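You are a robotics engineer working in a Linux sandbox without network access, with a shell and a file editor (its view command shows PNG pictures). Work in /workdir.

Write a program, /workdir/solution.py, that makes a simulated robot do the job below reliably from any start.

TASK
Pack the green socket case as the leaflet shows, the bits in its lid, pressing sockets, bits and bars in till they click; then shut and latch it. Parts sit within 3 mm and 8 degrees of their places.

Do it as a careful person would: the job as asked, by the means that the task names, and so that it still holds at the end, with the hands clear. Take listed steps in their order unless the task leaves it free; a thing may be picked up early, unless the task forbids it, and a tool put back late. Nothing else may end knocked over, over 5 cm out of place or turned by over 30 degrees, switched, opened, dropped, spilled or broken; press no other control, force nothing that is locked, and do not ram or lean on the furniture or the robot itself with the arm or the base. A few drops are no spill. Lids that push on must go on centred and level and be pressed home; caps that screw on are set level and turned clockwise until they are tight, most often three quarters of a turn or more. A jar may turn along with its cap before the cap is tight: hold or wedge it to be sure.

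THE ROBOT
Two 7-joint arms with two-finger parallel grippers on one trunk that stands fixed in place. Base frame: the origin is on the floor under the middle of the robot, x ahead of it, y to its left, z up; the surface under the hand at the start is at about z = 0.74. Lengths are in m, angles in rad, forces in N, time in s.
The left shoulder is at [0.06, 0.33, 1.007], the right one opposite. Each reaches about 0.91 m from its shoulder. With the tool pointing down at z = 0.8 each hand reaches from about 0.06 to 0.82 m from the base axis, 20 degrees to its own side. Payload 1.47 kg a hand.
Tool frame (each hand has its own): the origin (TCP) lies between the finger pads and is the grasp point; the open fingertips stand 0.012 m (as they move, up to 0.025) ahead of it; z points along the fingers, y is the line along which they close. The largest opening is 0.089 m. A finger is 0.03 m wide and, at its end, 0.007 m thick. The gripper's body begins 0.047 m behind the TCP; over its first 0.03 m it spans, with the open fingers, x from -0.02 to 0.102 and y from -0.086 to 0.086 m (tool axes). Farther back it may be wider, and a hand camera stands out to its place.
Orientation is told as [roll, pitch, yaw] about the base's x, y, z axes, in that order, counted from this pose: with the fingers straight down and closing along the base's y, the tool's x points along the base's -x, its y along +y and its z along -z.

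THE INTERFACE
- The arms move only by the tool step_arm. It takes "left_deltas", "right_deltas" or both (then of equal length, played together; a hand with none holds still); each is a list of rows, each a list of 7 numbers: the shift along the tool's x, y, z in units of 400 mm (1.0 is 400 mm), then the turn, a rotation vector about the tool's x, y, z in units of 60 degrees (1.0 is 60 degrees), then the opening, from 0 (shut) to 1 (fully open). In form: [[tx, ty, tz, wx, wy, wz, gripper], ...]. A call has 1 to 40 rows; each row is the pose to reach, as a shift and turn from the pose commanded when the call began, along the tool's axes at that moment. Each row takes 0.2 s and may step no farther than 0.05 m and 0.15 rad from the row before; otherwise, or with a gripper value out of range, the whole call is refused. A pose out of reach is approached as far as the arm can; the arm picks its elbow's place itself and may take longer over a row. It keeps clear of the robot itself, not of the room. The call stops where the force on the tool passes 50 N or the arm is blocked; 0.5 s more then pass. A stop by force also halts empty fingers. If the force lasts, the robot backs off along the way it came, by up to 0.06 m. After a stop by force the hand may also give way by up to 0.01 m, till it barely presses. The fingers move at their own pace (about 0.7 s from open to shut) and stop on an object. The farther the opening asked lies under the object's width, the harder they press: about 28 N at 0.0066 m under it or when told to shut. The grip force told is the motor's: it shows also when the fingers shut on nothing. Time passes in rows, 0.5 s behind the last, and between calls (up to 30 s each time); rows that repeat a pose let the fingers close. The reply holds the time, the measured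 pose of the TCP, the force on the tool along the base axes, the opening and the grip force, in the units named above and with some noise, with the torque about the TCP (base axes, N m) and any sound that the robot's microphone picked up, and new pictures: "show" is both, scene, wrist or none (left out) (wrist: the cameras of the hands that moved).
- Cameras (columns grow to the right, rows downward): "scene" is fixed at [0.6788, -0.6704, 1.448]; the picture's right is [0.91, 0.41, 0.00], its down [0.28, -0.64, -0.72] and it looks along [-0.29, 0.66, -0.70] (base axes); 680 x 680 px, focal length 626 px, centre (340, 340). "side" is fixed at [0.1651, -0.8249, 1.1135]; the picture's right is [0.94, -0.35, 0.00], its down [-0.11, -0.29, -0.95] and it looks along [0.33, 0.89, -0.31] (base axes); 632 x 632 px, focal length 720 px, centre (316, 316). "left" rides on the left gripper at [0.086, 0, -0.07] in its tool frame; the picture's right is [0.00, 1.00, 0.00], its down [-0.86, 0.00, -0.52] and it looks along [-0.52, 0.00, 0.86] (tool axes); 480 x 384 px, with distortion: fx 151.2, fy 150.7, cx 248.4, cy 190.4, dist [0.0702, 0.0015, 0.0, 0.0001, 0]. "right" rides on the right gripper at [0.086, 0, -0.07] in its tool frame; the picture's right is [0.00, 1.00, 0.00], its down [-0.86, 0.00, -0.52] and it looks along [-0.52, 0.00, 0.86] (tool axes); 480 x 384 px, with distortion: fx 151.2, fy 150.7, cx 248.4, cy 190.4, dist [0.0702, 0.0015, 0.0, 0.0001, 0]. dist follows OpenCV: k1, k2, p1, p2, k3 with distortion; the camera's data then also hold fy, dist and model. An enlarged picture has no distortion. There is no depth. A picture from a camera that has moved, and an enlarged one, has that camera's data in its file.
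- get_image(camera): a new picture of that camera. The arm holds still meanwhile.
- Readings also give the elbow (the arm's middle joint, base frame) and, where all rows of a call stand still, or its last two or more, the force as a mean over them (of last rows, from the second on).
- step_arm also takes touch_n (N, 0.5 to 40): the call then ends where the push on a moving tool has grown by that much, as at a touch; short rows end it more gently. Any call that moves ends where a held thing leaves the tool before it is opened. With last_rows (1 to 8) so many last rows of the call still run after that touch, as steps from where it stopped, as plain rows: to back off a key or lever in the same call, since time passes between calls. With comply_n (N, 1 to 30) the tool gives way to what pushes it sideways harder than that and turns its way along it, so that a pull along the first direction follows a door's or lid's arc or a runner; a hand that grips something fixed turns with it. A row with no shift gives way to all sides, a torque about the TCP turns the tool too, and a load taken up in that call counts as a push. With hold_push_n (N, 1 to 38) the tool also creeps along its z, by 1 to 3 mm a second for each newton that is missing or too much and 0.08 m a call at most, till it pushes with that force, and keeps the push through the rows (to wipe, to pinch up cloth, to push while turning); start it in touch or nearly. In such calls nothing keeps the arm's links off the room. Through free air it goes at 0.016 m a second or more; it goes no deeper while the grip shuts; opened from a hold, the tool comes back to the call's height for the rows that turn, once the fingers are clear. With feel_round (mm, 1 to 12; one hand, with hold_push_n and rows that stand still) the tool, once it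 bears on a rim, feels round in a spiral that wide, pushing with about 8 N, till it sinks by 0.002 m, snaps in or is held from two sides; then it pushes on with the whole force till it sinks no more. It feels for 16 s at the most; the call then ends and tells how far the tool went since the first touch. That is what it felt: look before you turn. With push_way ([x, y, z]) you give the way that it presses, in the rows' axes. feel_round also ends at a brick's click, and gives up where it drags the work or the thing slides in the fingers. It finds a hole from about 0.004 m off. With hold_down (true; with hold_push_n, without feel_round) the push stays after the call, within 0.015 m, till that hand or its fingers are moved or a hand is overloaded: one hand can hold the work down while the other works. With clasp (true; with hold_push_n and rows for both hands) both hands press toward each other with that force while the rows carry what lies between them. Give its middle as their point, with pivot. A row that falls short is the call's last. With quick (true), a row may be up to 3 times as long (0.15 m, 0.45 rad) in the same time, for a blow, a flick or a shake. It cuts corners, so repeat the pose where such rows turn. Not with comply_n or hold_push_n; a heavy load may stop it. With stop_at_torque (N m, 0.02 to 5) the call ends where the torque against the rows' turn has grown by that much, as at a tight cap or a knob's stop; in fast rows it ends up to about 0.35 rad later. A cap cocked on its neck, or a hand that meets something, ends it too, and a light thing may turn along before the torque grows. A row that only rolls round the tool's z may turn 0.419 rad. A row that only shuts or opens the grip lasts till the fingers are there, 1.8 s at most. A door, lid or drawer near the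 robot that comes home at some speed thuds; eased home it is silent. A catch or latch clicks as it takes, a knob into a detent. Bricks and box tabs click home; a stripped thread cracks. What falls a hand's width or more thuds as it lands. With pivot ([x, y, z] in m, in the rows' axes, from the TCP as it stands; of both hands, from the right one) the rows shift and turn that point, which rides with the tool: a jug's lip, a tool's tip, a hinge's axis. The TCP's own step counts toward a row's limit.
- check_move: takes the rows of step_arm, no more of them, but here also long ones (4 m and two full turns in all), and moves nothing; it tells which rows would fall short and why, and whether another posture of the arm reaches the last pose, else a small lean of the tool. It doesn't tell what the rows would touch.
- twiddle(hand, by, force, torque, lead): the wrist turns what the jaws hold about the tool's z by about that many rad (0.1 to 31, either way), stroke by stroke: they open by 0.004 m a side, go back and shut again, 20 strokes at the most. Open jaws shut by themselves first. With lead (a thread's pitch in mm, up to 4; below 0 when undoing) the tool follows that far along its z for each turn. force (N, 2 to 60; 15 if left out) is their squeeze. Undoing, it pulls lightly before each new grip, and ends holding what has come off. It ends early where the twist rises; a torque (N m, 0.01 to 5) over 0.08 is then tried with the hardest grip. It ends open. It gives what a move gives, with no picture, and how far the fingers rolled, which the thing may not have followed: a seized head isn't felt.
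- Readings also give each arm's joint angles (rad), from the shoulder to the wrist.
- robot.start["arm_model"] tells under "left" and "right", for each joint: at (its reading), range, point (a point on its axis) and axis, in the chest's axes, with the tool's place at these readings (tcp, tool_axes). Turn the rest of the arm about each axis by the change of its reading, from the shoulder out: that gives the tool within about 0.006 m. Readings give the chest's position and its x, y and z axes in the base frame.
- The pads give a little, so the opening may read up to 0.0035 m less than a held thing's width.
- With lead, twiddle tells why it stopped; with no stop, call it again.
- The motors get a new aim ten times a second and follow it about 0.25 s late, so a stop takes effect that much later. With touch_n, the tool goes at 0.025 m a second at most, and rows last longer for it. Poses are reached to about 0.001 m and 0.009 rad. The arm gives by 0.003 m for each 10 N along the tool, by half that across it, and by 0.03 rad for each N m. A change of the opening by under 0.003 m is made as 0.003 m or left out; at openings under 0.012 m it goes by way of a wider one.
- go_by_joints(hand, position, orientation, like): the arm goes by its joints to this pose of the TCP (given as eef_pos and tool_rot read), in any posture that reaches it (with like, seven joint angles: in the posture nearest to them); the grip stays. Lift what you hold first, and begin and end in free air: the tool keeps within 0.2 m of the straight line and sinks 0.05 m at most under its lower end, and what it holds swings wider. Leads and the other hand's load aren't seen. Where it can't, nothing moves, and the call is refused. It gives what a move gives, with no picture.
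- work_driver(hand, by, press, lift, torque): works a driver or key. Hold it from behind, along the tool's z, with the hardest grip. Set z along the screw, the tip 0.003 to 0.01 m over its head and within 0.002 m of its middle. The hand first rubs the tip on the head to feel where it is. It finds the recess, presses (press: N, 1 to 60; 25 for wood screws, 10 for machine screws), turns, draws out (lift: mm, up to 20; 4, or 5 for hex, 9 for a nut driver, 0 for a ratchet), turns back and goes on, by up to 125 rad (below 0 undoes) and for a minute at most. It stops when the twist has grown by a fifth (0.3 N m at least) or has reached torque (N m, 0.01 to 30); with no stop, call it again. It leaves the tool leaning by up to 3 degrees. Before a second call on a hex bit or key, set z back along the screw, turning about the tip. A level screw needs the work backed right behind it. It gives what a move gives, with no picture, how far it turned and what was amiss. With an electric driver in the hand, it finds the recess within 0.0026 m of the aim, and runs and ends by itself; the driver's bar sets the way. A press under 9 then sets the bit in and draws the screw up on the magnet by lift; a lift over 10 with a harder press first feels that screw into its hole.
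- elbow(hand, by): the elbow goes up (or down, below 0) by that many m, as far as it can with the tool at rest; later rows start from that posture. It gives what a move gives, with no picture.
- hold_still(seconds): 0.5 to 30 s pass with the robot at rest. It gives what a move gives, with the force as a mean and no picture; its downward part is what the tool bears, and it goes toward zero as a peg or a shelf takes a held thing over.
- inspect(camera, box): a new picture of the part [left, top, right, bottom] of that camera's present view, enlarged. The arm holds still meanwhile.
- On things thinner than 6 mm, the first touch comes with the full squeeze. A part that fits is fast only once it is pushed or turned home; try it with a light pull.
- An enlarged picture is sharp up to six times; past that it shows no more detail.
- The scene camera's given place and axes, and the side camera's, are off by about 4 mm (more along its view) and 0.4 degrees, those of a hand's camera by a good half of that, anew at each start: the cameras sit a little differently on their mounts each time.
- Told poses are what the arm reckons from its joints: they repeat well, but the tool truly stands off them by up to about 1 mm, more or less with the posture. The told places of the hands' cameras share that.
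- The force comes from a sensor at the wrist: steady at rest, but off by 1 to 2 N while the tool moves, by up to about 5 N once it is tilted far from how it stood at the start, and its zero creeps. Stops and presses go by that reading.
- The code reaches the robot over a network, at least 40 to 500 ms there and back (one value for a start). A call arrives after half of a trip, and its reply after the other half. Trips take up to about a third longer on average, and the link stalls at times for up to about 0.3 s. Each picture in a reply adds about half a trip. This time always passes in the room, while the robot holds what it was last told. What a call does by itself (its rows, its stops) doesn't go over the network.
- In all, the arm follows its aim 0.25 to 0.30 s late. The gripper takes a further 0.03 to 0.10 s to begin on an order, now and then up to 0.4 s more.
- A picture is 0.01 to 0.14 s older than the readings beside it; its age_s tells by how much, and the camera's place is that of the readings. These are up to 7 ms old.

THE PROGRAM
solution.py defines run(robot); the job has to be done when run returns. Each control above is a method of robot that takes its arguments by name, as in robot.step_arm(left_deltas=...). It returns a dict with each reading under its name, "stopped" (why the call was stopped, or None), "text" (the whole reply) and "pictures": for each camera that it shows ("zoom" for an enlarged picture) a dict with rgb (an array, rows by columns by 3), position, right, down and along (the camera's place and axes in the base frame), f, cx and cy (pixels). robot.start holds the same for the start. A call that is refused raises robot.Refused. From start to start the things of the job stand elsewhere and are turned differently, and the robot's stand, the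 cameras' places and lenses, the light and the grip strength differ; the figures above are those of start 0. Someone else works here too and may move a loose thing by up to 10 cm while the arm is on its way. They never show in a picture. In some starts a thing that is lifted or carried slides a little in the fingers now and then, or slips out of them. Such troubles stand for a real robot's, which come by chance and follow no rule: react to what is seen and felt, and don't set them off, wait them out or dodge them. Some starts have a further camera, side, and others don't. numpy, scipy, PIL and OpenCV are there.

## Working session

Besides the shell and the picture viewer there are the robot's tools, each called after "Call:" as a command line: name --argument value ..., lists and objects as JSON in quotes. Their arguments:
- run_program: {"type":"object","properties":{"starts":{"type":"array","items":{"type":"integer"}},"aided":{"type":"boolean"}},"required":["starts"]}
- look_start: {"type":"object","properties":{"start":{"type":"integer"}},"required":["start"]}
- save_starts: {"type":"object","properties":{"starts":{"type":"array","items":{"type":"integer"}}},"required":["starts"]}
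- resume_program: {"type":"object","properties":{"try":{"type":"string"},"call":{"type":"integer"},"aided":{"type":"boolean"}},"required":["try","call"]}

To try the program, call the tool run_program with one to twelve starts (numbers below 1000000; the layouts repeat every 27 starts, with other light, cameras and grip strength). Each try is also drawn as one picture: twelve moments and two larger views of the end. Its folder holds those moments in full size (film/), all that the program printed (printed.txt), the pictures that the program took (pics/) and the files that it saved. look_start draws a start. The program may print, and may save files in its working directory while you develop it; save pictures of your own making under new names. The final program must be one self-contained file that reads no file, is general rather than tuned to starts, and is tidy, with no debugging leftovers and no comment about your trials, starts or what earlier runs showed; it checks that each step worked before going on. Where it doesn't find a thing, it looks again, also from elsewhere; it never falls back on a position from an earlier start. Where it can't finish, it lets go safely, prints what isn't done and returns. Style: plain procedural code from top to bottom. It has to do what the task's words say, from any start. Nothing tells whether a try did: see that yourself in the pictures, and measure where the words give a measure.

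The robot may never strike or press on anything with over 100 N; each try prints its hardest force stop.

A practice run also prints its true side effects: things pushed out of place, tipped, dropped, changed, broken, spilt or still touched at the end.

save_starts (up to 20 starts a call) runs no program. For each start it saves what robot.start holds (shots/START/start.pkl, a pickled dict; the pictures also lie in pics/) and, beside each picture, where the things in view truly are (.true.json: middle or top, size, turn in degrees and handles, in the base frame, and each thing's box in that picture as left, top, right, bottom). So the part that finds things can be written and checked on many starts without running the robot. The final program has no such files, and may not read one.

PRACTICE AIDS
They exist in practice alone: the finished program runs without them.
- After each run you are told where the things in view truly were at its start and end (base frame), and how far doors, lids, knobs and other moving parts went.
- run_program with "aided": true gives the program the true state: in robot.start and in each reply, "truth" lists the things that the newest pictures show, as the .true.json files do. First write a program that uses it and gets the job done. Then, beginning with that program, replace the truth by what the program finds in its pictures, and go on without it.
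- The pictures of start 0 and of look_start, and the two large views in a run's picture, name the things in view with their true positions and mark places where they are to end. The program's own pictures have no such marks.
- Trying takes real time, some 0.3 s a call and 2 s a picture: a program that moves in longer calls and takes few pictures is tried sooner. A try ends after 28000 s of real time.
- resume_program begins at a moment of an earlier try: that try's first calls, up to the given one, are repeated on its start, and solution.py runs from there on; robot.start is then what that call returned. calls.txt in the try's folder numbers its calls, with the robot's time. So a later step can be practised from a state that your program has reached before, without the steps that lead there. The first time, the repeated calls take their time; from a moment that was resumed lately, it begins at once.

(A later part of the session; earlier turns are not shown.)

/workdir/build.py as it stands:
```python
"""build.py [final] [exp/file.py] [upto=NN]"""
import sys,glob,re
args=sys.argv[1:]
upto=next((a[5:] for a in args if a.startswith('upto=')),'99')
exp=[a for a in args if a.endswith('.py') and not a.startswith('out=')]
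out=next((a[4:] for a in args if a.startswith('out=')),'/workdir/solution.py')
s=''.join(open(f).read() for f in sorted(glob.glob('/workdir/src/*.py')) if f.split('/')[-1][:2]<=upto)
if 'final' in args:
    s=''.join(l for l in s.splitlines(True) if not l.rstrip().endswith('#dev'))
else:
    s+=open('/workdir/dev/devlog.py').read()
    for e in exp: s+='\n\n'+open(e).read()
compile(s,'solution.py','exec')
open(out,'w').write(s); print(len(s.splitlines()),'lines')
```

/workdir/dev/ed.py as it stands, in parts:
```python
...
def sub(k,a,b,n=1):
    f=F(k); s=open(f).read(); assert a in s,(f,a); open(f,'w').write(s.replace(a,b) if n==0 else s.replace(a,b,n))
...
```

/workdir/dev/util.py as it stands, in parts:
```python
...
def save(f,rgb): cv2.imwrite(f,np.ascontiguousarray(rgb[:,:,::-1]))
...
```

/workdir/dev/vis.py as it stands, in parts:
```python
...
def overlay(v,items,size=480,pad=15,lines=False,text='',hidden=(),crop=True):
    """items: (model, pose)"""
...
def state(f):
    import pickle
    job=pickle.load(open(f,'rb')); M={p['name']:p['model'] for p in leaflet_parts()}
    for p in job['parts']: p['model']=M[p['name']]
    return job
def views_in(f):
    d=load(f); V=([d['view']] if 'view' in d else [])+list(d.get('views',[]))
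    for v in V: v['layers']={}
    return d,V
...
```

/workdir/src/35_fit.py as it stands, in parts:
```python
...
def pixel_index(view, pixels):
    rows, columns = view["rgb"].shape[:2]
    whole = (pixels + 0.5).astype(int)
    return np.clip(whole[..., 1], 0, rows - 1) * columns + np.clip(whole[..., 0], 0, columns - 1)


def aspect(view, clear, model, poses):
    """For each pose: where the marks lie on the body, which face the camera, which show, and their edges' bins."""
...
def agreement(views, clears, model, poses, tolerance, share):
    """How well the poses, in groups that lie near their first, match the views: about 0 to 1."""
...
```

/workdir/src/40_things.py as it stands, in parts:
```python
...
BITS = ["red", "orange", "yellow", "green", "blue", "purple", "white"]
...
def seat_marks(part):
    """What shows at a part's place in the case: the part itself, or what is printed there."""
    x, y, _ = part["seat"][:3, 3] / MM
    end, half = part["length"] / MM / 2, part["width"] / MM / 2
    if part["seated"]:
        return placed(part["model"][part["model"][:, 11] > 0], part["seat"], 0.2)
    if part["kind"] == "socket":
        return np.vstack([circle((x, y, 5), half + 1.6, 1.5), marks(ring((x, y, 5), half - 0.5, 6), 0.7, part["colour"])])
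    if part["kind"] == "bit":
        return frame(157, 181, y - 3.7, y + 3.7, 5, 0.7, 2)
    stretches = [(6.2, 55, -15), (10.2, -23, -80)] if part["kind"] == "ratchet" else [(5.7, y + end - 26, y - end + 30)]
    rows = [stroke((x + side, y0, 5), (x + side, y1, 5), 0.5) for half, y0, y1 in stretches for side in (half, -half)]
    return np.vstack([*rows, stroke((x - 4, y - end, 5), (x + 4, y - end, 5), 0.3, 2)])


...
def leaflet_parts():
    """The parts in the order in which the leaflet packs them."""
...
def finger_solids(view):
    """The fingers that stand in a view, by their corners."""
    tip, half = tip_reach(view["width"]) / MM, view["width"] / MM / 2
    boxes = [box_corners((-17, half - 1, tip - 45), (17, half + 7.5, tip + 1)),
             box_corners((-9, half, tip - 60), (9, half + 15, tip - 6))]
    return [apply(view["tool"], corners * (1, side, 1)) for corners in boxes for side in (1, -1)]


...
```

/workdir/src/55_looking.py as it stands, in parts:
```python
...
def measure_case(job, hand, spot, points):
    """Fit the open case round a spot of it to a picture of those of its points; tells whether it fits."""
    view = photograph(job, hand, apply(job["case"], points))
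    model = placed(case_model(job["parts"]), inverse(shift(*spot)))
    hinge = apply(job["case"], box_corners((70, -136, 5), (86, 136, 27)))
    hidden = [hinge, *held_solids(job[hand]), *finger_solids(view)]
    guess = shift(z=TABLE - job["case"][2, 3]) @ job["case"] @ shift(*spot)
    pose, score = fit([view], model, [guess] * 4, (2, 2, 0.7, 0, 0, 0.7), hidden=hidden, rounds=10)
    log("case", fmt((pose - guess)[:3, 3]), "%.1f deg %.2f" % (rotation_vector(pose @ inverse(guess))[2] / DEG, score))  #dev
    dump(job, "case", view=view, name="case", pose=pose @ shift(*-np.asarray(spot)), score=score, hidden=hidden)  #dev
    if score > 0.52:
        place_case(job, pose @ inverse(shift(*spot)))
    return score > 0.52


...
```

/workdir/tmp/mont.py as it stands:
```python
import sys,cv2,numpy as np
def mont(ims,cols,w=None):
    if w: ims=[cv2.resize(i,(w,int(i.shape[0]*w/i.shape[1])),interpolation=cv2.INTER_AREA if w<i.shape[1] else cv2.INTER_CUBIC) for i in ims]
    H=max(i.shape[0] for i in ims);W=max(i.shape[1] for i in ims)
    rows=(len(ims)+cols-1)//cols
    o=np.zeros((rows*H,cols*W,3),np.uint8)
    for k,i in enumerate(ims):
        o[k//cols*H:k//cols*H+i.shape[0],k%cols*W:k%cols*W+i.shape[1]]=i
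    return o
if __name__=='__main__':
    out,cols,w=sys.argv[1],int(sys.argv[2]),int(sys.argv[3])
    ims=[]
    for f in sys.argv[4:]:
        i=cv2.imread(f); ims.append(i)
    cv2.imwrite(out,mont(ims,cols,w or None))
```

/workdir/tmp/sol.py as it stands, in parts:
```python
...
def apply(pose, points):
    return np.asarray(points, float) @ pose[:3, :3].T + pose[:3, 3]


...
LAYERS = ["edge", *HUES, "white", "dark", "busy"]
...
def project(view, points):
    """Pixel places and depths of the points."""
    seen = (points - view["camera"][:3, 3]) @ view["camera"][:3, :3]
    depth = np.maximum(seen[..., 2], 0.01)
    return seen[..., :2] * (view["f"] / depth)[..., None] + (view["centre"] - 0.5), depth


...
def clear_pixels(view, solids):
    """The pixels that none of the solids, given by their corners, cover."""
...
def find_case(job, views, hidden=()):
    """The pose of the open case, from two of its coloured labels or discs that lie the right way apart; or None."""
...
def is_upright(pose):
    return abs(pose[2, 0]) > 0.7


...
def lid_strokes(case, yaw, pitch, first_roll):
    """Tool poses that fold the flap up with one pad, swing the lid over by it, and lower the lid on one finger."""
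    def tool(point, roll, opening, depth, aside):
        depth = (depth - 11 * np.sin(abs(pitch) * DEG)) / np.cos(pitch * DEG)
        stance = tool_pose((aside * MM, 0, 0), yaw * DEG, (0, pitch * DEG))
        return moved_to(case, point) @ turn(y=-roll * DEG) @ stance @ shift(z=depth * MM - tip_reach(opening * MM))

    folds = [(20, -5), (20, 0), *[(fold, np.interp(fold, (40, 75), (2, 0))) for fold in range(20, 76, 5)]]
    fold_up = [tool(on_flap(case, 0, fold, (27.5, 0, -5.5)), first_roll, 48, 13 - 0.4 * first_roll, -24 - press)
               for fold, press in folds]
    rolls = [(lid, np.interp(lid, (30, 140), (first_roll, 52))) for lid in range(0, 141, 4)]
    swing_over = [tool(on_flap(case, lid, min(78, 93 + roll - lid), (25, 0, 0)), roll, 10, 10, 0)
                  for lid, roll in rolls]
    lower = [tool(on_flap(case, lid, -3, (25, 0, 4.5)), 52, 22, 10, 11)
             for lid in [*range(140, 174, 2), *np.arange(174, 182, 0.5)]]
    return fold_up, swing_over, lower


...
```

```bash
cd /workdir; cat tmp/c10.py dev/vis.py dev/devlog.py dev/ed.py dev/key.sh dev/lg.sh dev/resurvey.py; ls runs | tail -30
```

```text
import sys; sys.path.insert(0,'/workdir/dev')
from vis import *
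import os
run=sys.argv[1]; K=sorted(glob.glob(f'/workdir/runs/{run}/k*.pkl')); last=None; ims=[]
for f in sorted(glob.glob(f'/workdir/runs/{run}/d*_case.pkl')):
    n=int(f.split('/')[-1][1:5]); k=[k for k in K if int(k[-8:-4])<n][-1]; job=state(k); d,V=views_in(f); v=V[0]
    if n<int(sys.argv[2]): continue
    nk=sum(p['pose'] is not None for p in job['parts'])
    hid=d['hidden']; i=[len(h) for h in hid].index(8); hid=hid[:i+4]
    spot=apply(inverse(d['pose']),v['tool'][:3,3])*(1,1,0)
    m=placed(case_model(job['parts']),inverse(shift(*spot))); hid=[apply(d['pose'], box_corners((70, -136, 5), (86, 136, 27)))]+hid
    g=shift(z=TABLE-d['pose'][2,3])@d['pose']@shift(*spot); R=[]
    for e in (1,-1):
        p,s=fit([v],m,[g@shift(.0015*e,-.0015*e)@turn(z=.5*e*DEG)]*4,(2,2,.7,0,0,.7),hidden=hid,rounds=10); R.append((p,s))
    if k!=last: print('--',sum(p['seated'] for p in job['parts']))
    last=k; p,s=R[0]; c=p@inverse(shift(*spot))
    print(n,'%.2f->%.2f'%(d['score'],s),fmt((inverse(g)@p)[:3,3]),'rep %.1f'%(gap(R[0][0],R[1][0])[0]*1000),'yaw %.2f->%.2f %.2f'%(heading(d['pose'][:,0])/DEG,heading(p[:,0])/DEG,heading(R[1][0][:,0])/DEG),fmt(c[:2,3]))
import sys,subprocess; sys.path.insert(0,'/workdir/dev')
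from util import *
subprocess.run([sys.executable,'/workdir/build.py','out=/workdir/tmp/sol.py'],stdout=subprocess.DEVNULL,check=True)
from sol import *
import sol
np.set_printoptions(precision=2,suppress=True,linewidth=200)
NUM=dict(ten=0,eleven=1,twelve=2,thirteen=3,fourteen=4,fifteen=5,seventeen=6,nineteen=7)
def survey_data(s,run='014'):
    d=loads(f'/workdir/runs/{run}_start{s}/*survey.pkl')[0]
    for k in ('views','fingers','close'):
        for v in d[k]: v['layers']={}
    st=start(s); job={'left':{},'right':{}}; note_readings(job,st); d['cal']={}
    for h in HANDS:
        M0=inverse(job[h]['pose'])@camera_pose(st['pictures'][h]); V=[v for k in ('views','fingers','close') for v in d[k] if v['hand']==h]
        for v in V: v['tool']=v['camera']@inverse(M0)
        E=[-(inverse(v['tool'])@fit([v],finger_model(v['width']),[v['tool']]*4,(2.5,2.5,2.5,0,0,0),v['tool'])[0])[:3,3] for v in d['fingers'] if v['hand']==h and v['width']>.05]
        e=np.mean(E,0); d['cal'][h]=(M0,e)
        for v in V: v['camera']=shift(*v['tool'][:3,:3]@e)@v['camera']
    return d
def true_pose(t):
    n=t['name']
    if 'case' in n: return shift(*t['centre'][:2],.74)@turn(z=(t['yaw']+90)*DEG)@shift(.0015,-.0005)
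    if 'bit' in n: return shift(*t['centre'])@turn(z=(t['yaw']-90)*DEG)
    if 'milli' in n and t['tilt']<45: return shift(*t['centre'])@turn(y=-np.pi/2)
    return shift(*t['centre'])@turn(z=t['yaw']*DEG)
def true_model(n):
    if 'case' in n: return case_model()
    if 'bit' in n: return bit_model(n.split()[0])
    if 'ratchet' in n: return ratchet_model()
    if 'bar' in n: return bar_model(150 if 'long' in n else 75)
    a,c,w=SOCKETS[NUM[n.split()[0]]]; return socket_model(a,c,w/2)
def overlay(v,items,size=480,pad=15,lines=False,text='',hidden=(),crop=True):
    """items: (model, pose)"""
    P=[];M=[]
    for m,T in items:
        p,_,sh,b=aspect(v,clear_pixels(v,hidden),m,T[None]); P.append(project(v,apply(T,p[0]))[0][sh[0]]); M.append(m[sh[0]])
    P=np.vstack(P+[np.zeros((0,2))]); M=np.vstack(M+[np.zeros((0,12))])
    if len(P) and crop: c=(P.min(0)+P.max(0))/2; h=max(np.ptp(P[:,0])/2,np.ptp(P[:,1])/2*1.25)+pad
    else: c=np.array([240,192]); h=240
    k=size/2/h; A=np.array([[k,0,size/2-k*c[0]],[0,k,size*.4-k*c[1]]])
    im=(255*(v['rgb']/255.)**.75).astype(np.uint8)
    if lines: im[layer(v,'lines')]=(255,0,255)
    o=cv2.warpAffine(im,A,(size,int(size*.8)),flags=cv2.INTER_LINEAR)
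    for p,m in zip(P@A[:,:2].T+A[:,2],M):
        if m[10]==0: cv2.circle(o,tuple(np.int32(p*16)),20,(0,255,0),-1,cv2.LINE_AA,4)
    cv2.putText(o,text,(3,14),0,.45,(0,0,0),3); cv2.putText(o,text,(3,14),0,.45,(255,255,0),1); return o

def old_view(f,cal):
    v=asview(load(f)); M0,e=cal[v['hand']]; v['tool']=v['camera']@inverse(M0); v['camera']=shift(*v['tool'][:3,:3]@e)@v['camera']; v['layers']={}; v['file']=f.split('/')[-1][:-4]; return v

def state(f):
    import pickle
    job=pickle.load(open(f,'rb')); M={p['name']:p['model'] for p in leaflet_parts()}
    for p in job['parts']: p['model']=M[p['name']]
    return job
def views_in(f):
    d=load(f); V=([d['view']] if 'view' in d else [])+list(d.get('views',[]))
    for v in V: v['layers']={}
    return d,V
def true_case(s):
    T=truth(s); return true_pose(T['green socket case'] if isinstance(T,dict) else [x for x in T if 'case' in x['name']][0])


T0 = time.time()
STD = ("time_s", "left_", "right_", "chest", "right joints allow", "left joints allow", "truth")


def log(*a):
    with open("log.txt", "a") as f:
        print("[%4.0f]" % (time.time() - T0), *a, file=f)


def fmt(v, k=1000, n=1):
    return "(" + " ".join("%.*f" % (n, x * k) for x in np.ravel(v)) + ")"


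def log_move(job, hand, reply, n, options):
    arm = job[hand]
    yaw, lean = yaw_and_lean(arm["pose"])
    extra = [l for l in reply["text"].split("\n") if not l.startswith(STD)]
    log("   #%d t%.0f %s n%d" % (getattr(job["robot"], "calls", 0), reply["time_s"], hand[0], n), fmt(arm["pose"][:3, 3]), fmt([yaw, *lean], 1 / DEG, 0), "err", fmt(arm["pose"][:3, 3] - arm["aim"][:3, 3]),
        "F", fmt(arm["force"], 1), "w %.1f/%.1f g%.0f" % (arm["width"] * 1000, arm["opening"] * 1000, reply[hand + "_grasp_force"]), "q", fmt(arm["joints"], 1, 2), "M", fmt(reply[hand + "_wrist_torque"], 1, 2), options or "", " | ".join(extra).replace("the force on the tool changed by as much as was asked; the commanded pose now lies on the row's line, as far along as the tool got", "TOUCH"))


class Counting:
    def __init__(self, robot):
        self.robot, self.calls, self.start, self.Refused, self.truth = robot, 0, robot.start, robot.Refused, {}
        for t in robot.start.get("truth") or []:
            self.truth[t["name"]] = t

    def __getattr__(self, name):
        def call(**k):
            self.calls += 1
            r = getattr(self.robot, name)(**k)
            for t in r.get("truth") or []:
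                self.truth[t["name"]] = t
            self.last = r
            return r
        return call


def dump(job, tag, **data):
    import pickle
    def slim(v):
            return {k: (cv2.imencode(".png", x)[1].tobytes() if k == "rgb" else slim(x)) for k, x in v.items() if k not in ("robot", "layers", "colour", "heights")}
        if isinstance(v, (list, tuple)):
            return type(v)(slim(x) for x in v)
        return v
    pickle.dump(slim(data), open("d%04d_%s.pkl" % (job["robot"].calls, tag), "wb"))


def checkpoint(job):
    import pickle
    state = {k: v for k, v in job.items() if k != "robot"}
    state["parts"] = [{k: v for k, v in p.items() if k != "model"} for p in job["parts"]]
    for h in HANDS:
        state[h] = {**job[h], "lens": {k: v for k, v in job[h]["lens"].items() if k != "rgb"}}
    pickle.dump(state, open("k%04d.pkl" % job["robot"].calls, "wb"))
import re,glob
def F(k): return glob.glob('/workdir/src/%s*'%k)[0]
def sub(k,a,b,n=1):
    f=F(k); s=open(f).read(); assert a in s,(f,a); open(f,'w').write(s.replace(a,b) if n==0 else s.replace(a,b,n))
def put(k,name,text):
    """replace the top-level def name by text"""
    f=F(k); s=open(f).read(); m=re.search(r'^def %s\(.*?(?=\n\n\n|\n?\Z)'%name,s,re.S|re.M); assert m,(f,name)
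    t=s[:m.start()]+text.strip('\n')+s[m.end():]
    if not text.strip(): t=s[:m.start()].rstrip('\n')+s[m.end():]
    open(f,'w').write(t)
#!/bin/bash
# key.sh run  : the key lines only
grep -vE "^\[ *[0-9]+\] +#|calibrate|^\[ *[0-9]+\] match|latch options|case score" runs/$1/log.txt | sed 's/^\[ *[0-9]*\] *//; s/ mm socket//; s/ deg//' | cut -c1-${2:-100}
#!/bin/bash
# lg.sh run from to
awk "/$2/,/$3/" runs/$1/log.txt | sed 's/^\[ *[0-9]*\] *//; s/ q ([^)]*)//; s/ M ([^)]*)//; s/stops so far: [0-9]*, the hardest at [0-9]* N//; s/stopped in row [0-9]* ([a-z]* hand)://' | cut -c1-${4:-150}
"""resurvey.py file... : redo surveys with the seated flags of the checkpoint before"""
import sys; sys.path.insert(0,'/workdir/dev')
from vis import *
import os
only=os.environ.get('ONLY','')
sol.log=lambda *a: print('  ',*[x for x in a[1:] if only in x]) if a[0]=='match' and any(only in x for x in a[1:]) else 0
for f in sys.argv[1:]:
    n=int(f.split('/')[-1][1:5]); K=sorted(glob.glob(os.path.dirname(f)+'/k*.pkl'))
    job=state([k for k in K if int(k[-8:-4])<n][-1]); d,V=views_in(f)
    if 'room' not in job: job['room']=find_room(V)
    case=find_case(job,V)
    print(f)
    if case is None: continue
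    place_case(job,case); find_parts(job,V); print('   missing',[p['name'] for p in missing(job)],[fmt(p['pose'][:2,3],n=0) for p in job['parts'] if only and only in p['name'] and p['pose'] is not None])
011_start0
012_start0
013_start0
014_start0
014_start1
014_start2
014_start3
014_start4
014_start5
016_start0
016_start3
016_start5
017_start10
017_start14
017_start18
017_start26
017_start3
017_start5
018_start108
018_start109
018_start110
018_start111
018_start112
018_start113
018_start114
018_start115
018_start116
018_start117
018_start118
018_start119
```

```bash
cd /workdir; bash dev/lg.sh 018_start113 "--- lid" "shut case" 170 | head -70
```

```text
--- lid left (90, 0, 0)
#2042 t3015 r n0 (299.9 -499.8 1029.8) (-132 0 0) err (-0.1 0.2 -0.2) F (-0.3 0.8 -0.7) w 79.9/80.0 g0  
#2043 t3016 r n1 (300.1 -499.7 1029.8) (-132 0 0) err (0.1 0.3 -0.2) F (-0.4 0.9 -0.7) w 79.9/80.0 g0  
#2044 t3019 l n0 (630.2 -1.1 865.8) (90 0 0) err (0.6 0.7 0.8) F (0.1 1.1 -1.0) w 0.0/0.0 g22  
#2045 t3022 l n2 (629.2 -1.5 835.5) (90 -0 0) err (-0.4 0.3 0.5) F (-0.2 1.4 -0.8) w 48.1/48.0 g0  
case (-0.7 1.8 -0.0) 0.3 deg 0.75
#2047 t3023 l n1 (629.3 0.7 836.0) (91 -0 0) err (0.4 0.3 1.0) F (-0.3 1.1 -1.2) w 48.1/48.0 g0  
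case (0.2 -0.1 0.2) 0.1 deg 0.75
#2049 t3025 l n2 (628.7 0.4 806.9) (91 0 0) err (-0.5 0.1 0.0) F (0.1 1.1 -0.6) w 48.1/48.0 g0  
#2050 t3028 l n11 (628.8 0.5 776.7) (91 0 0) err (-0.4 0.2 -0.2) F (-0.1 1.2 -0.7) w 48.1/48.0 g0 {'touch_n': 5} 
#2051 t3032 l n14 (612.0 0.0 802.0) (91 -1 0) err (3.1 -0.1 4.2) F (3.5 2.2 2.3) w 48.8/48.0 g2  
#2052 t3033 l n2 (625.1 0.6 801.8) (91 0 0) err (-0.5 0.3 -0.2) F (-0.2 1.3 -0.5) w 48.1/48.0 g0  
#2053 t3035 l n1 (629.2 0.8 808.9) (91 -1 0) err (3.6 0.5 6.9) F (2.3 2.1 5.2) w 0.0/0.0 g22  
!!!!! the latch flap is not between the fingers
#2054 t3036 l n1 (628.8 0.8 808.5) (91 0 0) err (-0.4 0.0 -0.4) F (-0.3 1.1 -1.0) w 0.0/0.0 g22  
#2055 t3037 l n1 (629.2 0.9 808.9) (91 0 0) err (0.0 0.1 0.0) F (-0.1 1.2 -1.1) w 22.0/22.0 g0  
#2056 t3040 l n8 (629.0 0.8 844.2) (91 0 0) err (-0.2 0.0 0.3) F (-0.2 1.4 -1.1) w 22.0/22.0 g0  
#2057 t3041 l n2 (629.1 0.6 870.3) (91 -0 0) err (-0.1 -0.2 0.3) F (-0.3 1.1 -1.2) w 22.0/22.0 g0  
#2058 t3043 l n0 (569.3 162.0 1020.5) (90 -0 10) err (-0.4 -0.1 0.5) F (0.0 1.2 -1.1) w 22.0/22.0 g0  
#2059 t3044 l n1 (569.2 162.0 1020.5) (90 -0 10) err (-0.5 -0.1 0.5) F (-0.3 1.4 -1.0) w 59.9/60.0 g0  
calibrate left (-4.6 -1.3 2.2) 0.89
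#2067 t3050 l n0 (569.1 442.5 1020.3) (90 -0 10) err (-0.6 0.4 0.3) F (0.3 1.4 -1.0) w 59.9/60.0 g0  
#2068 t3051 l n1 (569.1 442.0 1020.2) (90 -0 10) err (-0.6 -0.1 0.2) F (-0.2 1.6 -1.0) w 59.9/60.0 g0  
calibrate left (-4.6 -1.3 2.2) 0.87
#2076 t3056 l n0 (299.5 499.6 1030.2) (132 0 0) err (-0.5 -0.4 0.2) F (0.2 1.5 -1.1) w 59.9/60.0 g0  
#2077 t3058 l n1 (300.6 499.5 1030.1) (131 0 0) err (0.6 -0.5 0.1) F (0.2 1.6 -0.8) w 59.9/60.0 g0  
#2078 t3060 r n0 (570.1 -163.0 1020.2) (-90 -0 10) err (-0.3 -0.9 0.2) F (-0.3 1.2 -0.7) w 79.9/80.0 g0  
#2079 t3063 r n1 (570.0 -162.1 1020.5) (-90 -0 10) err (-0.4 -0.0 0.5) F (-0.3 1.1 -0.7) w 59.9/60.0 g0  
calibrate right (-2.4 0.2 0.6) 0.89
#2087 t3068 r n0 (570.2 -440.4 1020.6) (-90 -0 10) err (-0.2 1.7 0.6) F (0.2 1.0 -1.0) w 59.9/60.0 g0  
#2088 t3070 r n1 (570.6 -442.0 1020.3) (-90 0 10) err (0.2 0.1 0.3) F (-0.1 0.7 -0.9) w 59.9/60.0 g0  
calibrate right (-2.4 0.2 0.6) 0.89
case score 0.63
survey (383.4 -4.8 740.0) []
#2096 t3080 r n0 (402.8 -4.3 870.2) (1 -0 0) err (-0.6 0.2 0.2) F (-0.2 0.9 -0.7) w 59.9/60.0 g0  
#2097 t3082 r n1 (403.4 -4.4 870.3) (1 -0 -0) err (0.0 0.1 0.3) F (-0.3 0.8 -1.0) w 79.9/80.0 g0  
case (2.9 0.9 -1.2) -0.1 deg 0.64
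seated ratchet (-1.9 -0.4 -0.0) 1.1 deg 0.74
--- lid left (90, 0, 0)
#2104 t3089 r n0 (300.8 -499.2 1030.1) (-132 -0 0) err (0.8 0.8 0.1) F (-0.4 0.9 -0.9) w 79.9/80.0 g0  
#2105 t3091 r n1 (299.8 -500.5 1029.9) (-132 -0 0) err (-0.2 -0.5 -0.1) F (-0.3 1.0 -0.8) w 79.9/80.0 g0  
#2106 t3094 l n0 (630.9 -2.1 864.8) (91 -0 -0) err (-0.1 -0.7 -0.2) F (-0.6 1.0 -0.8) w 59.9/60.0 g0  
#2107 t3095 l n2 (631.4 -1.3 835.0) (91 0 -0) err (0.4 0.1 0.0) F (0.1 1.3 -1.5) w 48.1/48.0 g0  
case (-2.2 1.9 -0.2) 0.3 deg 0.75
#2109 t3097 l n1 (628.9 1.1 835.3) (91 -0 -0) err (0.1 0.2 0.3) F (0.0 1.4 -1.0) w 48.1/48.0 g0  
case (-0.2 0.7 -0.5) 0.2 deg 0.76
#2111 t3099 l n2 (628.2 1.5 806.6) (91 -0 -0) err (-0.4 -0.3 0.4) F (-0.3 0.9 -0.6) w 48.1/48.0 g0  
#2112 t3102 l n11 (628.5 1.7 776.2) (91 0 0) err (-0.1 -0.1 0.0) F (-0.3 1.0 -1.2) w 48.1/48.0 g0 {'touch_n': 5} 
#2113 t3106 l n14 (607.6 0.7 796.8) (91 -0 0) err (-0.7 -0.7 -0.3) F (0.1 1.4 -1.1) w 48.1/48.0 g1  
#2114 t3107 l n2 (624.9 1.9 801.1) (91 0 -0) err (-0.2 0.2 -0.2) F (-0.6 1.0 -1.4) w 48.1/48.0 g0  
#2115 t3108 l n1 (624.7 1.7 801.6) (91 0 0) err (-0.4 -0.0 0.3) F (-1.1 1.3 -1.0) w 10.4/0.0 g28  
#2116 t3110 l n6 (611.4 1.5 856.7) (91 -0 -0) err (0.8 0.1 0.6) F (2.6 0.5 -2.8) w 9.5/0.0 g28  
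#2117 t3114 l n12 (511.6 -0.2 950.6) (91 -18 -0) err (-0.1 0.4 1.8) F (1.4 2.3 -0.1) w 9.5/0.0 g28  
#2118 t3118 l n18 (310.3 -4.3 895.8) (91 -52 -0) err (-1.3 0.3 0.8) F (-3.6 5.5 -0.4) w 8.8/0.0 g28  
#2119 t3120 l n1 (309.7 -4.7 895.4) (91 -52 -0) err (-1.9 -0.1 0.4) F (-2.6 0.5 -1.7) w 14.0/14.0 g1  
#2120 t3122 l n6 (317.1 -4.2 903.0) (91 -52 -0) err (-0.3 0.3 -0.2) F (-1.0 1.0 -2.4) w 22.0/22.0 g1  
#2121 t3130 l n33 (273.6 -5.6 781.3) (91 -52 -0) err (-0.1 -0.2 0.4) F (-2.3 2.3 1.4) w 22.0/22.0 g1 {'touch_n': 12} 
#2122 t3132 l n7 (249.6 -5.9 800.1) (91 -52 -0) err (-0.5 -0.0 0.7) F (-0.9 1.3 -1.0) w 22.0/22.0 g0  
#2123 t3134 l n4 (249.8 -5.9 870.0) (91 -52 -0) err (-0.3 -0.0 0.0) F (-1.0 1.2 -0.8) w 22.0/22.0 g0  
#2124 t3137 l n0 (382.5 68.8 929.4) (91 -0 10) err (0.4 -0.2 -0.1) F (0.1 1.1 -1.0) w 22.0/22.0 g0  
#2125 t3139 l n1 (382.8 68.8 929.8) (91 -0 10) err (0.7 -0.2 0.3) F (-0.3 1.3 -0.6) w 59.9/60.0 g0  
shut case (382.0 -5.7 740.0) 1.0 deg score 0.75
```

```bash
cd /workdir; ls runs/018_start113/*case.pkl | tail -22; ls runs/018_start113/*survey* runs/018_start110/*survey*; cat dev/show.py; grep -n "def " dev/util.py
```

```text
runs/018_start113/d1875_case.pkl
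runs/018_start113/d1886_case.pkl
runs/018_start113/d1889_case.pkl
runs/018_start113/d1893_case.pkl
runs/018_start113/d1915_case.pkl
runs/018_start113/d1921_case.pkl
runs/018_start113/d1935_case.pkl
runs/018_start113/d1938_case.pkl
runs/018_start113/d1941_case.pkl
runs/018_start113/d1952_case.pkl
runs/018_start113/d1955_case.pkl
runs/018_start113/d1958_case.pkl
runs/018_start113/d1971_case.pkl
runs/018_start113/d1997_case.pkl
runs/018_start113/d2000_case.pkl
runs/018_start113/d2014_case.pkl
runs/018_start113/d2040_case.pkl
runs/018_start113/d2046_case.pkl
runs/018_start113/d2048_case.pkl
runs/018_start113/d2102_case.pkl
runs/018_start113/d2108_case.pkl
runs/018_start113/d2110_case.pkl
runs/018_start110/d0040_survey.pkl
runs/018_start110/d0510_survey.pkl
runs/018_start110/d0578_survey.pkl
runs/018_start110/d0760_survey.pkl
runs/018_start113/d0040_survey.pkl
runs/018_start113/d0136_survey.pkl
runs/018_start113/d0223_survey.pkl
runs/018_start113/d0310_survey.pkl
runs/018_start113/d0396_survey.pkl
runs/018_start113/d0483_survey.pkl
runs/018_start113/d0643_survey.pkl
runs/018_start113/d0693_survey.pkl
runs/018_start113/d0844_survey.pkl
runs/018_start113/d0932_survey.pkl
runs/018_start113/d1015_survey.pkl
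runs/018_start113/d1098_survey.pkl
runs/018_start113/d1181_survey.pkl
runs/018_start113/d1230_survey.pkl
runs/018_start113/d1381_survey.pkl
runs/018_start113/d1427_survey.pkl
runs/018_start113/d2095_survey.pkl
"""show.py run name tags [size] [first] [count] : montage of dumps"""
import sys; sys.path.insert(0,'/workdir/dev')
from vis import *
run,name,tags=sys.argv[1:4]; size=int(sys.argv[4]) if len(sys.argv)>4 else 300
first=int(sys.argv[5]) if len(sys.argv)>5 else 0; count=int(sys.argv[6]) if len(sys.argv)>6 else 12
M={p['name']:p['model'] for p in leaflet_parts()}; M['case']=case_model(leaflet_parts()); ims=[]
for f in sorted(glob.glob(f'/workdir/runs/{run}/d*.pkl')):
    b=f.split('/')[-1]
    if b[6:-4] not in tags.split(',') or int(b[1:5])<first: continue
    d,V=views_in(f)
    if name not in d.get('name',''): continue
    ims.append(overlay(V[0],[(M[d['name']],d['pose'])],size,pad=40,hidden=d.get('hidden',()),text='%s %s %.2f'%(b[1:-4],d['name'][:6],d['score']),crop=d['name']!='case' and 'full' not in sys.argv,lines='lines' in sys.argv))
    if len(ims)==count: break
save('/workdir/tmp/s1.png',mont(ims,min(len(ims),1300//size),size))
5:def truth(s):
10:def start(s): return pickle.load(open(f'/workdir/shots/{s}/start.pkl','rb'))
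11:def loadpic(f):
15:def proj(c,P):
21:def ortho(c,x0,x1,y0,y1,res,z):
25:def save(f,rgb): cv2.imwrite(f,np.ascontiguousarray(rgb[:,:,::-1]))
26:def fat(v):
30:def load(f):
32:def loads(pat): return [load(f) for f in sorted(glob.glob(pat))]
33:def plane(c,T,x0,x1,y0,y1,res,z,grid=0,gamma=1):
50:def fixcam(c,x):
54:def ray(c,uv):
56:def pr(v,P):
58:def asview(d):
61:def vplane(v,T,x0,x1,y0,y1,res,grid=5):
```

```bash
cd /workdir; timeout 200 python3 dev/show.py 018_start113 case case 430 2040 6; grep -n "#205[0-4] " runs/018_start113/log.txt | cut -c1-330; ls runs/018_start113 | grep -v pkl
```

```text
1983:[4749]    #2050 t3028 l n11 (628.8 0.5 776.7) (91 0 0) err (-0.4 0.2 -0.2) F (-0.1 1.2 -0.7) w 48.1/48.0 g0 q (0.53 0.86 -0.00 1.32 0.00 0.96 -1.03) M (-0.18 -0.04 -0.02) {'touch_n': 5} 
1984:[4757]    #2051 t3032 l n14 (612.0 0.0 802.0) (91 -1 0) err (3.1 -0.1 4.2) F (3.5 2.2 2.3) w 48.8/48.0 g2 q (0.54 0.76 -0.00 1.43 -0.00 0.94 -1.01) M (-0.19 -0.21 -0.04)  
1985:[4760]    #2052 t3033 l n2 (625.1 0.6 801.8) (91 0 0) err (-0.5 0.3 -0.2) F (-0.2 1.3 -0.5) w 48.1/48.0 g0 q (0.53 0.81 0.00 1.34 -0.00 0.99 -1.03) M (-0.19 -0.06 -0.03)  
1986:[4763]    #2053 t3035 l n1 (629.2 0.8 808.9) (91 -1 0) err (3.6 0.5 6.9) F (2.3 2.1 5.2) w 0.0/0.0 g22 q (0.53 0.81 0.00 1.33 -0.00 0.99 -1.03) M (-0.09 -0.13 -0.07)  
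1988:[4766]    #2054 t3036 l n1 (628.8 0.8 808.5) (91 0 0) err (-0.4 0.0 -0.4) F (-0.3 1.1 -1.0) w 0.0/0.0 g22 q (0.52 0.81 0.00 1.31 -0.00 1.02 -1.03) M (-0.18 -0.04 -0.03)  
calls.txt
film
film.png
log.txt
pics
printed.txt
solution.py
```

View /workdir/tmp/s1.png

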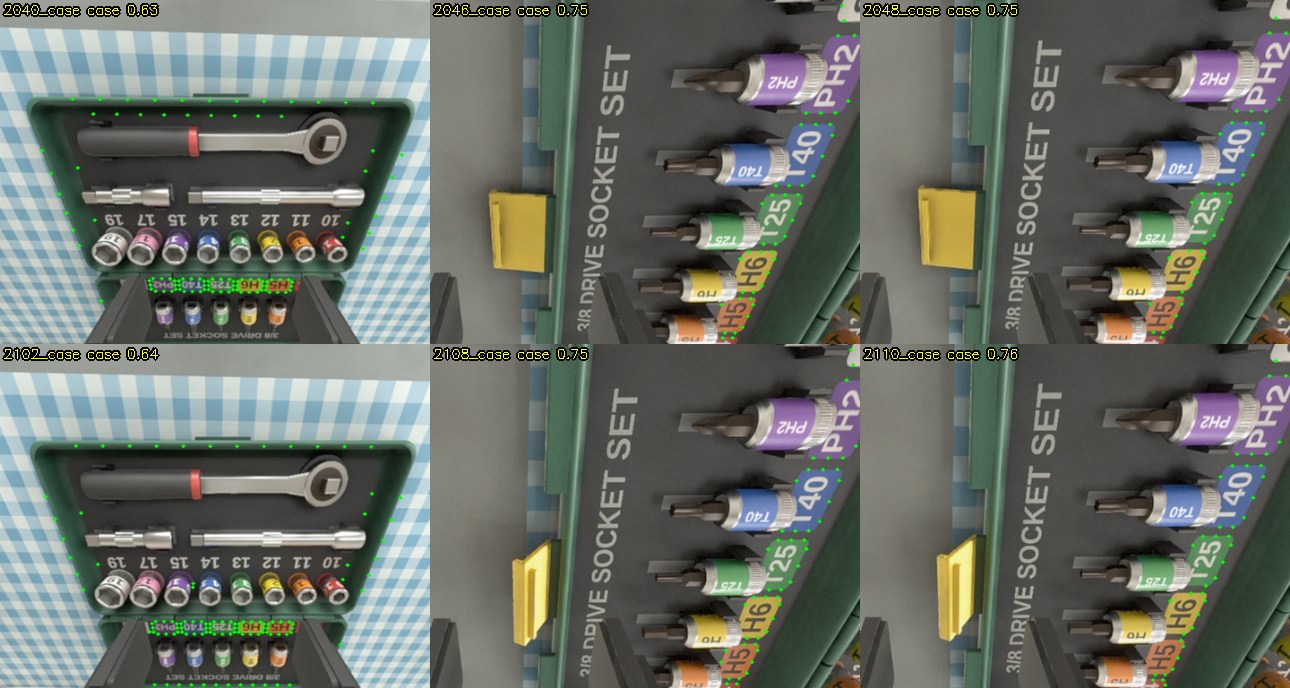

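```bash
cd /workdir; cat > tmp/e1.py <<'E'
import sys; sys.path.insert(0,'/workdir/dev')
from ed import *
sub('80','''    folds = [(20, -5), (20, 0), *[(fold, np.interp(fold, (40, 75), (2, 0))) for fold in range(20, 76, 5)]]
''','''    folds = [(20, -5), (20, 0), *[(fold, 2) for fold in range(20, 51, 5)], (50, -6), (30, -1),
             *[(fold, 0) for fold in range(35, 76, 5)]]
''')
sub('80','"""Tool poses that fold the flap up with one pad, swing','"""Tool poses that fold the flap up in two strokes, swing')
sub('40','''part["seat"], 0.2)''','''part["seat"], 0.04 if part["kind"] == "bit" else 0.2)''')
E
python3 tmp/e1.py; timeout 550 python3 tmp/c10.py 018_start113 1700 | cut -c1-90
```

```text
-- 14
1717 0.66->0.58 (0.0 0.0 -1.0) rep 0.4 yaw 0.45->0.47 0.41 (384.8 -5.6)
1720 0.60->0.53 (-0.1 -0.1 -1.2) rep 0.0 yaw 0.61->0.49 0.49 (384.5 -5.4)
-- 15
1737 0.74->0.71 (0.1 0.1 -0.0) rep 0.2 yaw 0.61->0.77 0.82 (386.0 -6.3)
1740 0.76->0.71 (-0.0 0.1 0.1) rep 0.1 yaw 0.52->0.65 0.61 (386.2 -6.1)
-- 16
1768 0.76->0.71 (0.1 0.1 -0.4) rep 0.1 yaw 0.75->0.62 0.66 (385.4 -4.9)
1771 0.66->0.62 (0.0 0.1 -0.0) rep 0.1 yaw 0.81->0.71 0.61 (385.6 -5.1)
1796 0.67->0.64 (0.0 0.7 -0.4) rep 0.0 yaw 1.05->0.75 0.74 (385.3 -5.0)
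1799 0.70->0.63 (-0.2 0.3 0.3) rep 0.4 yaw 1.23->0.92 0.64 (385.8 -5.1)
1802 0.61->0.60 (-0.6 0.0 -0.2) rep 0.4 yaw 1.13->0.92 0.71 (385.6 -5.3)
1812 0.62->0.64 (-0.2 0.4 0.5) rep 0.3 yaw 1.25->0.52 0.61 (384.8 -5.0)
1815 0.62->0.60 (0.3 0.6 0.6) rep 0.5 yaw 1.13->0.57 0.72 (385.0 -5.1)
1818 0.68->0.62 (-0.1 0.1 0.4) rep 0.2 yaw 1.00->0.85 0.86 (385.5 -5.6)
1832 0.68->0.62 (0.2 0.5 -0.1) rep 0.1 yaw 1.38->0.96 0.90 (385.7 -5.5)
-- 16
1852 0.74->0.69 (0.0 0.0 -0.1) rep 0.0 yaw 0.90->0.59 0.61 (385.1 -5.0)
1855 0.70->0.65 (0.2 0.0 -0.1) rep 0.1 yaw 0.80->0.81 0.83 (385.3 -5.2)
1869 0.66->0.63 (-0.2 0.1 -0.1) rep 0.1 yaw 0.95->0.71 0.69 (385.4 -4.9)
1872 0.70->0.64 (0.1 0.1 0.2) rep 0.1 yaw 0.79->0.71 0.73 (385.0 -5.0)
1875 0.64->0.61 (-0.2 0.1 0.6) rep 0.5 yaw 1.17->0.71 0.68 (385.0 -5.0)
1886 0.61->0.62 (-0.3 0.8 0.2) rep 0.2 yaw 1.77->0.73 0.81 (384.6 -5.0)
1889 0.63->0.62 (-0.3 0.3 0.4) rep 0.0 yaw 1.39->0.88 0.81 (384.9 -5.0)
1893 0.69->0.63 (-0.2 0.1 0.2) rep 0.0 yaw 1.06->0.81 0.86 (385.0 -5.1)
-- 17
1915 0.80->0.69 (0.0 0.3 0.3) rep 0.1 yaw 0.89->0.70 0.70 (384.7 -4.8)
1921 0.76->0.65 (-0.0 0.0 -0.1) rep 0.0 yaw 0.73->0.69 0.67 (384.9 -4.6)
1935 0.76->0.67 (-0.0 0.1 0.1) rep 0.5 yaw 0.84->0.72 0.47 (384.5 -4.7)
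1938 0.78->0.67 (-0.1 0.1 0.3) rep 0.1 yaw 0.67->0.66 0.71 (384.1 -3.6)
1941 0.76->0.65 (-0.4 -0.7 0.5) rep 0.8 yaw 0.68->0.79 0.41 (383.9 -4.1)
1952 0.78->0.67 (-0.1 -0.1 0.1) rep 0.6 yaw 0.75->0.83 0.42 (384.0 -3.9)
1955 0.77->0.67 (0.1 0.3 0.3) rep 0.4 yaw 0.62->0.61 0.54 (383.3 -2.8)
1958 0.76->0.66 (-0.0 0.0 0.4) rep 0.5 yaw 0.76->0.75 0.59 (383.1 -3.2)
1971 0.75->0.66 (0.0 0.5 0.1) rep 0.2 yaw 0.91->0.67 0.56 (383.1 -2.6)
-- 17
1997 0.79->0.72 (-0.1 0.1 -0.3) rep 0.4 yaw 0.80->1.03 0.79 (383.4 -3.1)
2000 0.78->0.70 (0.1 0.1 0.1) rep 0.1 yaw 0.95->0.86 0.91 (383.3 -3.0)
2014 0.79->0.71 (0.1 0.1 -0.5) rep 0.2 yaw 0.97->0.89 0.76 (383.3 -3.0)
-- 18
2040 0.63->0.59 (-0.3 -1.0 -0.4) rep 0.3 yaw 0.32->0.91 0.79 (384.6 -4.4)
2046 0.75->0.61 (-0.6 1.3 -0.2) rep 0.6 yaw 0.67->1.22 1.06 (383.7 -3.6)
2048 0.75->0.61 (-0.4 0.7 -0.0) rep 1.4 yaw 0.73->1.02 1.00 (384.0 -3.3)
-- 18
2102 0.64->0.59 (-1.8 -0.1 -0.7) rep 0.6 yaw 0.61->0.82 0.78 (384.5 -4.2)
2108 0.75->0.62 (0.2 0.4 0.3) rep 1.6 yaw 0.94->1.11 1.05 (384.3 -3.5)
2110 0.76->0.61 (-0.2 0.0 -0.6) rep 0.3 yaw 1.16->1.12 1.18 (383.7 -3.0)
```

```bash
cd /workdir; sed -i 's/if score > 0.52:/if score > 0.46:/; s/return score > 0.52/return score > 0.46/' src/55_looking.py; cat > tmp/k1.py <<'E'
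import sys; sys.path.insert(0,'/workdir/dev')
from vis import *
P={p['name']:p for p in leaflet_parts()}
R={}
for f in sorted(glob.glob('/workdir/runs/01[678]*/d*_sight.pkl')):
    d,V=views_in(f); p=P[d['name']]
    if p['kind']=='bar' or d['score']<.47: continue
    m=p['model']; m=m[(m[:,10]==LAYERS.index(p['colour']))&(m[:,11]>0)].copy(); S={}
    for c in [*BITS,'pink']:
        m[:,10]=LAYERS.index(c)
        S[c]=agreement(V[:1],[clear_pixels(V[0],finger_solids(V[0]))],m,d['pose'][None,None],0,0)[0,0]
    own=S.pop(p['colour']); o=max(S,key=S.get)
    R.setdefault(d['name'],[]).append('%s%.2f/%s%.2f'%('U' if is_upright(d['pose']) else '',own,o[:2],S[o]))
for k,v in R.items(): print(k,*v)
E
timeout 500 python3 tmp/k1.py; timeout 100 python3 - <<'E'
import sys; sys.path.insert(0,'/workdir/dev')
from vis import *
sol.log=print
job=state(sorted(glob.glob('/workdir/runs/018_start113/k20*.pkl'))[-1]); d,V=views_in('/workdir/runs/018_start113/d2095_survey.pkl'); print(find_case(job,V)[:3,3]*1000)
E
```

```text
10 mm socket 0.68/wh0.17 U0.61/pi0.12 0.87/wh0.06 0.52/wh0.25 U0.58/pi0.07 0.83/or0.00 U0.50/wh0.23 0.91/or0.00 U0.59/pi0.12 0.64/wh0.21 U0.27/pi0.25 U0.00/or0.00 U0.08/pi0.28 U0.00/or0.00 U0.29/pi0.28 U0.84/or0.00 U0.21/pi0.36 U0.08/pi0.56 U0.00/or0.00 U0.21/pi0.24 U0.22/pi0.32
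11 mm socket 0.62/wh0.09 0.75/re0.00 U0.71/re0.00 0.49/wh0.16 U0.71/wh0.06 0.88/re0.00 U0.63/re0.00 0.84/re0.00 U0.68/wh0.00 0.58/wh0.11 U0.61/wh0.02
12 mm socket 0.85/re0.00 U0.76/wh0.03 U0.81/re0.00 0.85/re0.00 0.56/wh0.22 U0.72/re0.00 0.86/re0.00 0.52/wh0.04 U0.84/re0.00 0.71/wh0.01 U0.69/wh0.13 0.87/re0.00 0.65/re0.00 U0.71/re0.00
13 mm socket 0.02/wh0.48 U0.01/wh0.12 0.14/wh0.54 U0.16/wh0.11 0.72/wh0.12 U0.09/wh0.15 0.23/wh0.42 U0.09/wh0.08 0.42/wh0.12 0.36/wh0.12 0.31/wh0.06 U0.00/wh0.08
14 mm socket 0.46/wh0.26 U0.59/wh0.10 0.81/wh0.12 U0.72/wh0.10 0.57/wh0.30 0.80/wh0.12 U0.65/wh0.07 0.47/wh0.34 U0.82/wh0.08 0.81/wh0.12 0.67/wh0.12 U0.81/re0.00 U0.91/re0.00 U0.90/re0.00 U0.58/wh0.15 U0.79/wh0.10 U0.71/re0.00 U0.63/wh0.07 U0.00/re0.00 U0.00/re0.00
15 mm socket 0.81/wh0.12 U0.39/wh0.17 0.45/wh0.28 U0.40/wh0.22 0.81/wh0.12 U0.59/wh0.10 0.52/wh0.25 U0.66/wh0.09 0.56/wh0.17 U0.37/wh0.11 0.55/wh0.22 0.47/wh0.26 U0.04/wh0.17
17 mm socket 0.93/re0.00 U0.89/wh0.02 0.91/wh0.07 U0.83/wh0.07 0.86/wh0.13 U0.82/re0.00 0.87/re0.00 U0.34/wh0.15 0.72/wh0.13 U0.33/wh0.20
19 mm socket U0.74/re0.00 U0.66/re0.00 U0.00/re0.00 U0.66/re0.00 U0.66/re0.00 U0.91/re0.00 U0.88/re0.00 U0.86/re0.00 U0.00/re0.00 U0.91/re0.00 U0.89/re0.00 U0.91/re0.00 U0.92/re0.00 U0.91/re0.00
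ratchet 0.81/pi0.12 0.81/pi0.12 0.73/pi0.09 0.73/pi0.03 0.79/wh0.09 0.76/or0.00 0.73/pi0.17 0.82/or0.00 0.90/or0.00 0.81/or0.00 0.70/pi0.10 0.87/or0.00 0.76/or0.00 0.74/or0.00 0.84/or0.00 0.82/or0.00 0.81/pi0.07 0.67/wh0.03 0.82/or0.00 0.80/or0.00 0.86/or0.00 0.92/or0.00 0.81/wh0.01 0.89/or0.00 0.81/pi0.12 0.81/pi0.10 0.76/pi0.11 0.77/or0.00 0.83/or0.00 0.72/or0.00 0.89/or0.00 0.76/pi0.01
red bit 0.87/wh0.01 0.73/wh0.03 0.87/wh0.06 0.68/wh0.03 0.68/wh0.09 0.88/or0.00 0.93/or0.00 0.87/wh0.02 0.86/or0.00 0.87/wh0.06 0.90/or0.00 0.84/wh0.06 0.87/wh0.06 0.87/or0.00 0.89/or0.00 0.87/or0.00
orange bit 0.93/re0.00 0.93/re0.00 0.85/re0.00 0.92/re0.00 0.93/re0.00 0.55/re0.00 0.82/re0.00 0.93/re0.00 0.93/re0.00 0.93/re0.00 0.93/re0.00 0.87/wh0.02 0.93/re0.00 0.83/re0.00
yellow bit 0.93/re0.00 0.75/wh0.09 0.93/re0.00 0.75/re0.00 0.93/re0.00
green bit 0.80/wh0.06 0.72/wh0.04 0.70/wh0.06 0.68/wh0.07 0.50/wh0.01 0.35/wh0.06
blue bit 0.87/wh0.06 0.78/wh0.02 0.90/re0.00 0.88/re0.00 0.87/wh0.05
purple bit 0.87/wh0.06 0.84/wh0.06 0.83/wh0.06 0.68/wh0.04 0.66/wh0.06
white bit 0.94/re0.00 0.94/re0.00 0.94/re0.00 0.94/re0.00 0.94/re0.00
case score 0.63
[383.48  -4.93 740.  ]
```

```bash
cd /workdir; cat > tmp/k2.py <<'E'
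import sys; sys.path.insert(0,'/workdir/dev')
from vis import *
P={p['name']:p for p in leaflet_parts()}
ims=[]
for f in sorted(glob.glob('/workdir/runs/01[678]*/d*_sight.pkl')):
    d,V=views_in(f); p=P[d['name']]
    if p['kind']=='bar' or d['score']<.47: continue
    m=p['model']; m=m[(m[:,10]==LAYERS.index(p['colour']))&(m[:,11]>0)].copy(); v=V[0]
    cl=clear_pixels(v,finger_solids(v))
    s=agreement(V[:1],[cl],m,d['pose'][None,None],0,0)[0,0]
    if s<.36:
        pts,_,sh,_=aspect(v,cl,m,d['pose'][None]); px=project(v,apply(d['pose'],pts[0]))[0][sh[0]]
        h=np.float32(v['layers']['hsv']).reshape(-1,3)[pixel_index(v,px)]
        t='%s %s %.2f'%(f.split('/')[3][9:],f.split('/')[-1][1:5],s)
        print(t,d['name'],len(h),np.median(h,0) if len(h) else '')
        ims.append(overlay(v,[(p['model'],d['pose'])],210,pad=25,text=t))
save('/workdir/tmp/s1.png',mont(ims,6,210))
E
timeout 500 python3 tmp/k2.py
```

```text
0 0396 0.02 13 mm socket 15 [125.     0.24 114.19]
0 0410 0.01 13 mm socket 12 [142.38   0.42  92.72]
3 0234 0.14 13 mm socket 15 [116.12   0.19 163.  ]
3 0248 0.16 13 mm socket 10 [142.5    0.45 104.91]
5 0256 0.09 13 mm socket 13 [136.88   0.4  115.31]
5 0468 0.00 19 mm socket 0 
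26 0044 0.00 19 mm socket 0 
110 0212 0.23 13 mm socket 15 [150.5    0.26 158.38]
110 0227 0.09 13 mm socket 12 [148.31   0.44 112.  ]
110 0379 0.34 17 mm socket 11 [326.     0.31 167.75]
113 0059 0.27 10 mm socket 12 [353.75   0.46 118.34]
113 0141 0.00 10 mm socket 0 
113 0145 0.08 10 mm socket 10 [348.12   0.38 116.91]
113 0228 0.00 10 mm socket 0 
113 0232 0.29 10 mm socket 12 [353.     0.48 121.84]
113 0319 0.21 10 mm socket 12 [351.5    0.42 110.72]
113 0401 0.08 10 mm socket 11 [349.5    0.38  94.19]
113 0698 0.31 13 mm socket 15 [136.12   0.48 128.38]
113 0712 0.00 13 mm socket 12 [149.88   0.44  96.47]
113 1249 0.04 15 mm socket 12 [253.19   0.34  92.88]
113 1289 0.33 17 mm socket 9 [326.75   0.28 112.88]
113 1652 0.35 green bit 15 [135.75   0.54 159.  ]
113 1759 0.00 10 mm socket 0 
113 1762 0.21 10 mm socket 10 [353.     0.45  99.56]
113 1846 0.22 10 mm socket 12 [354.12   0.44 132.84]
113 1985 0.00 14 mm socket 0 
113 1990 0.00 14 mm socket 0 
```

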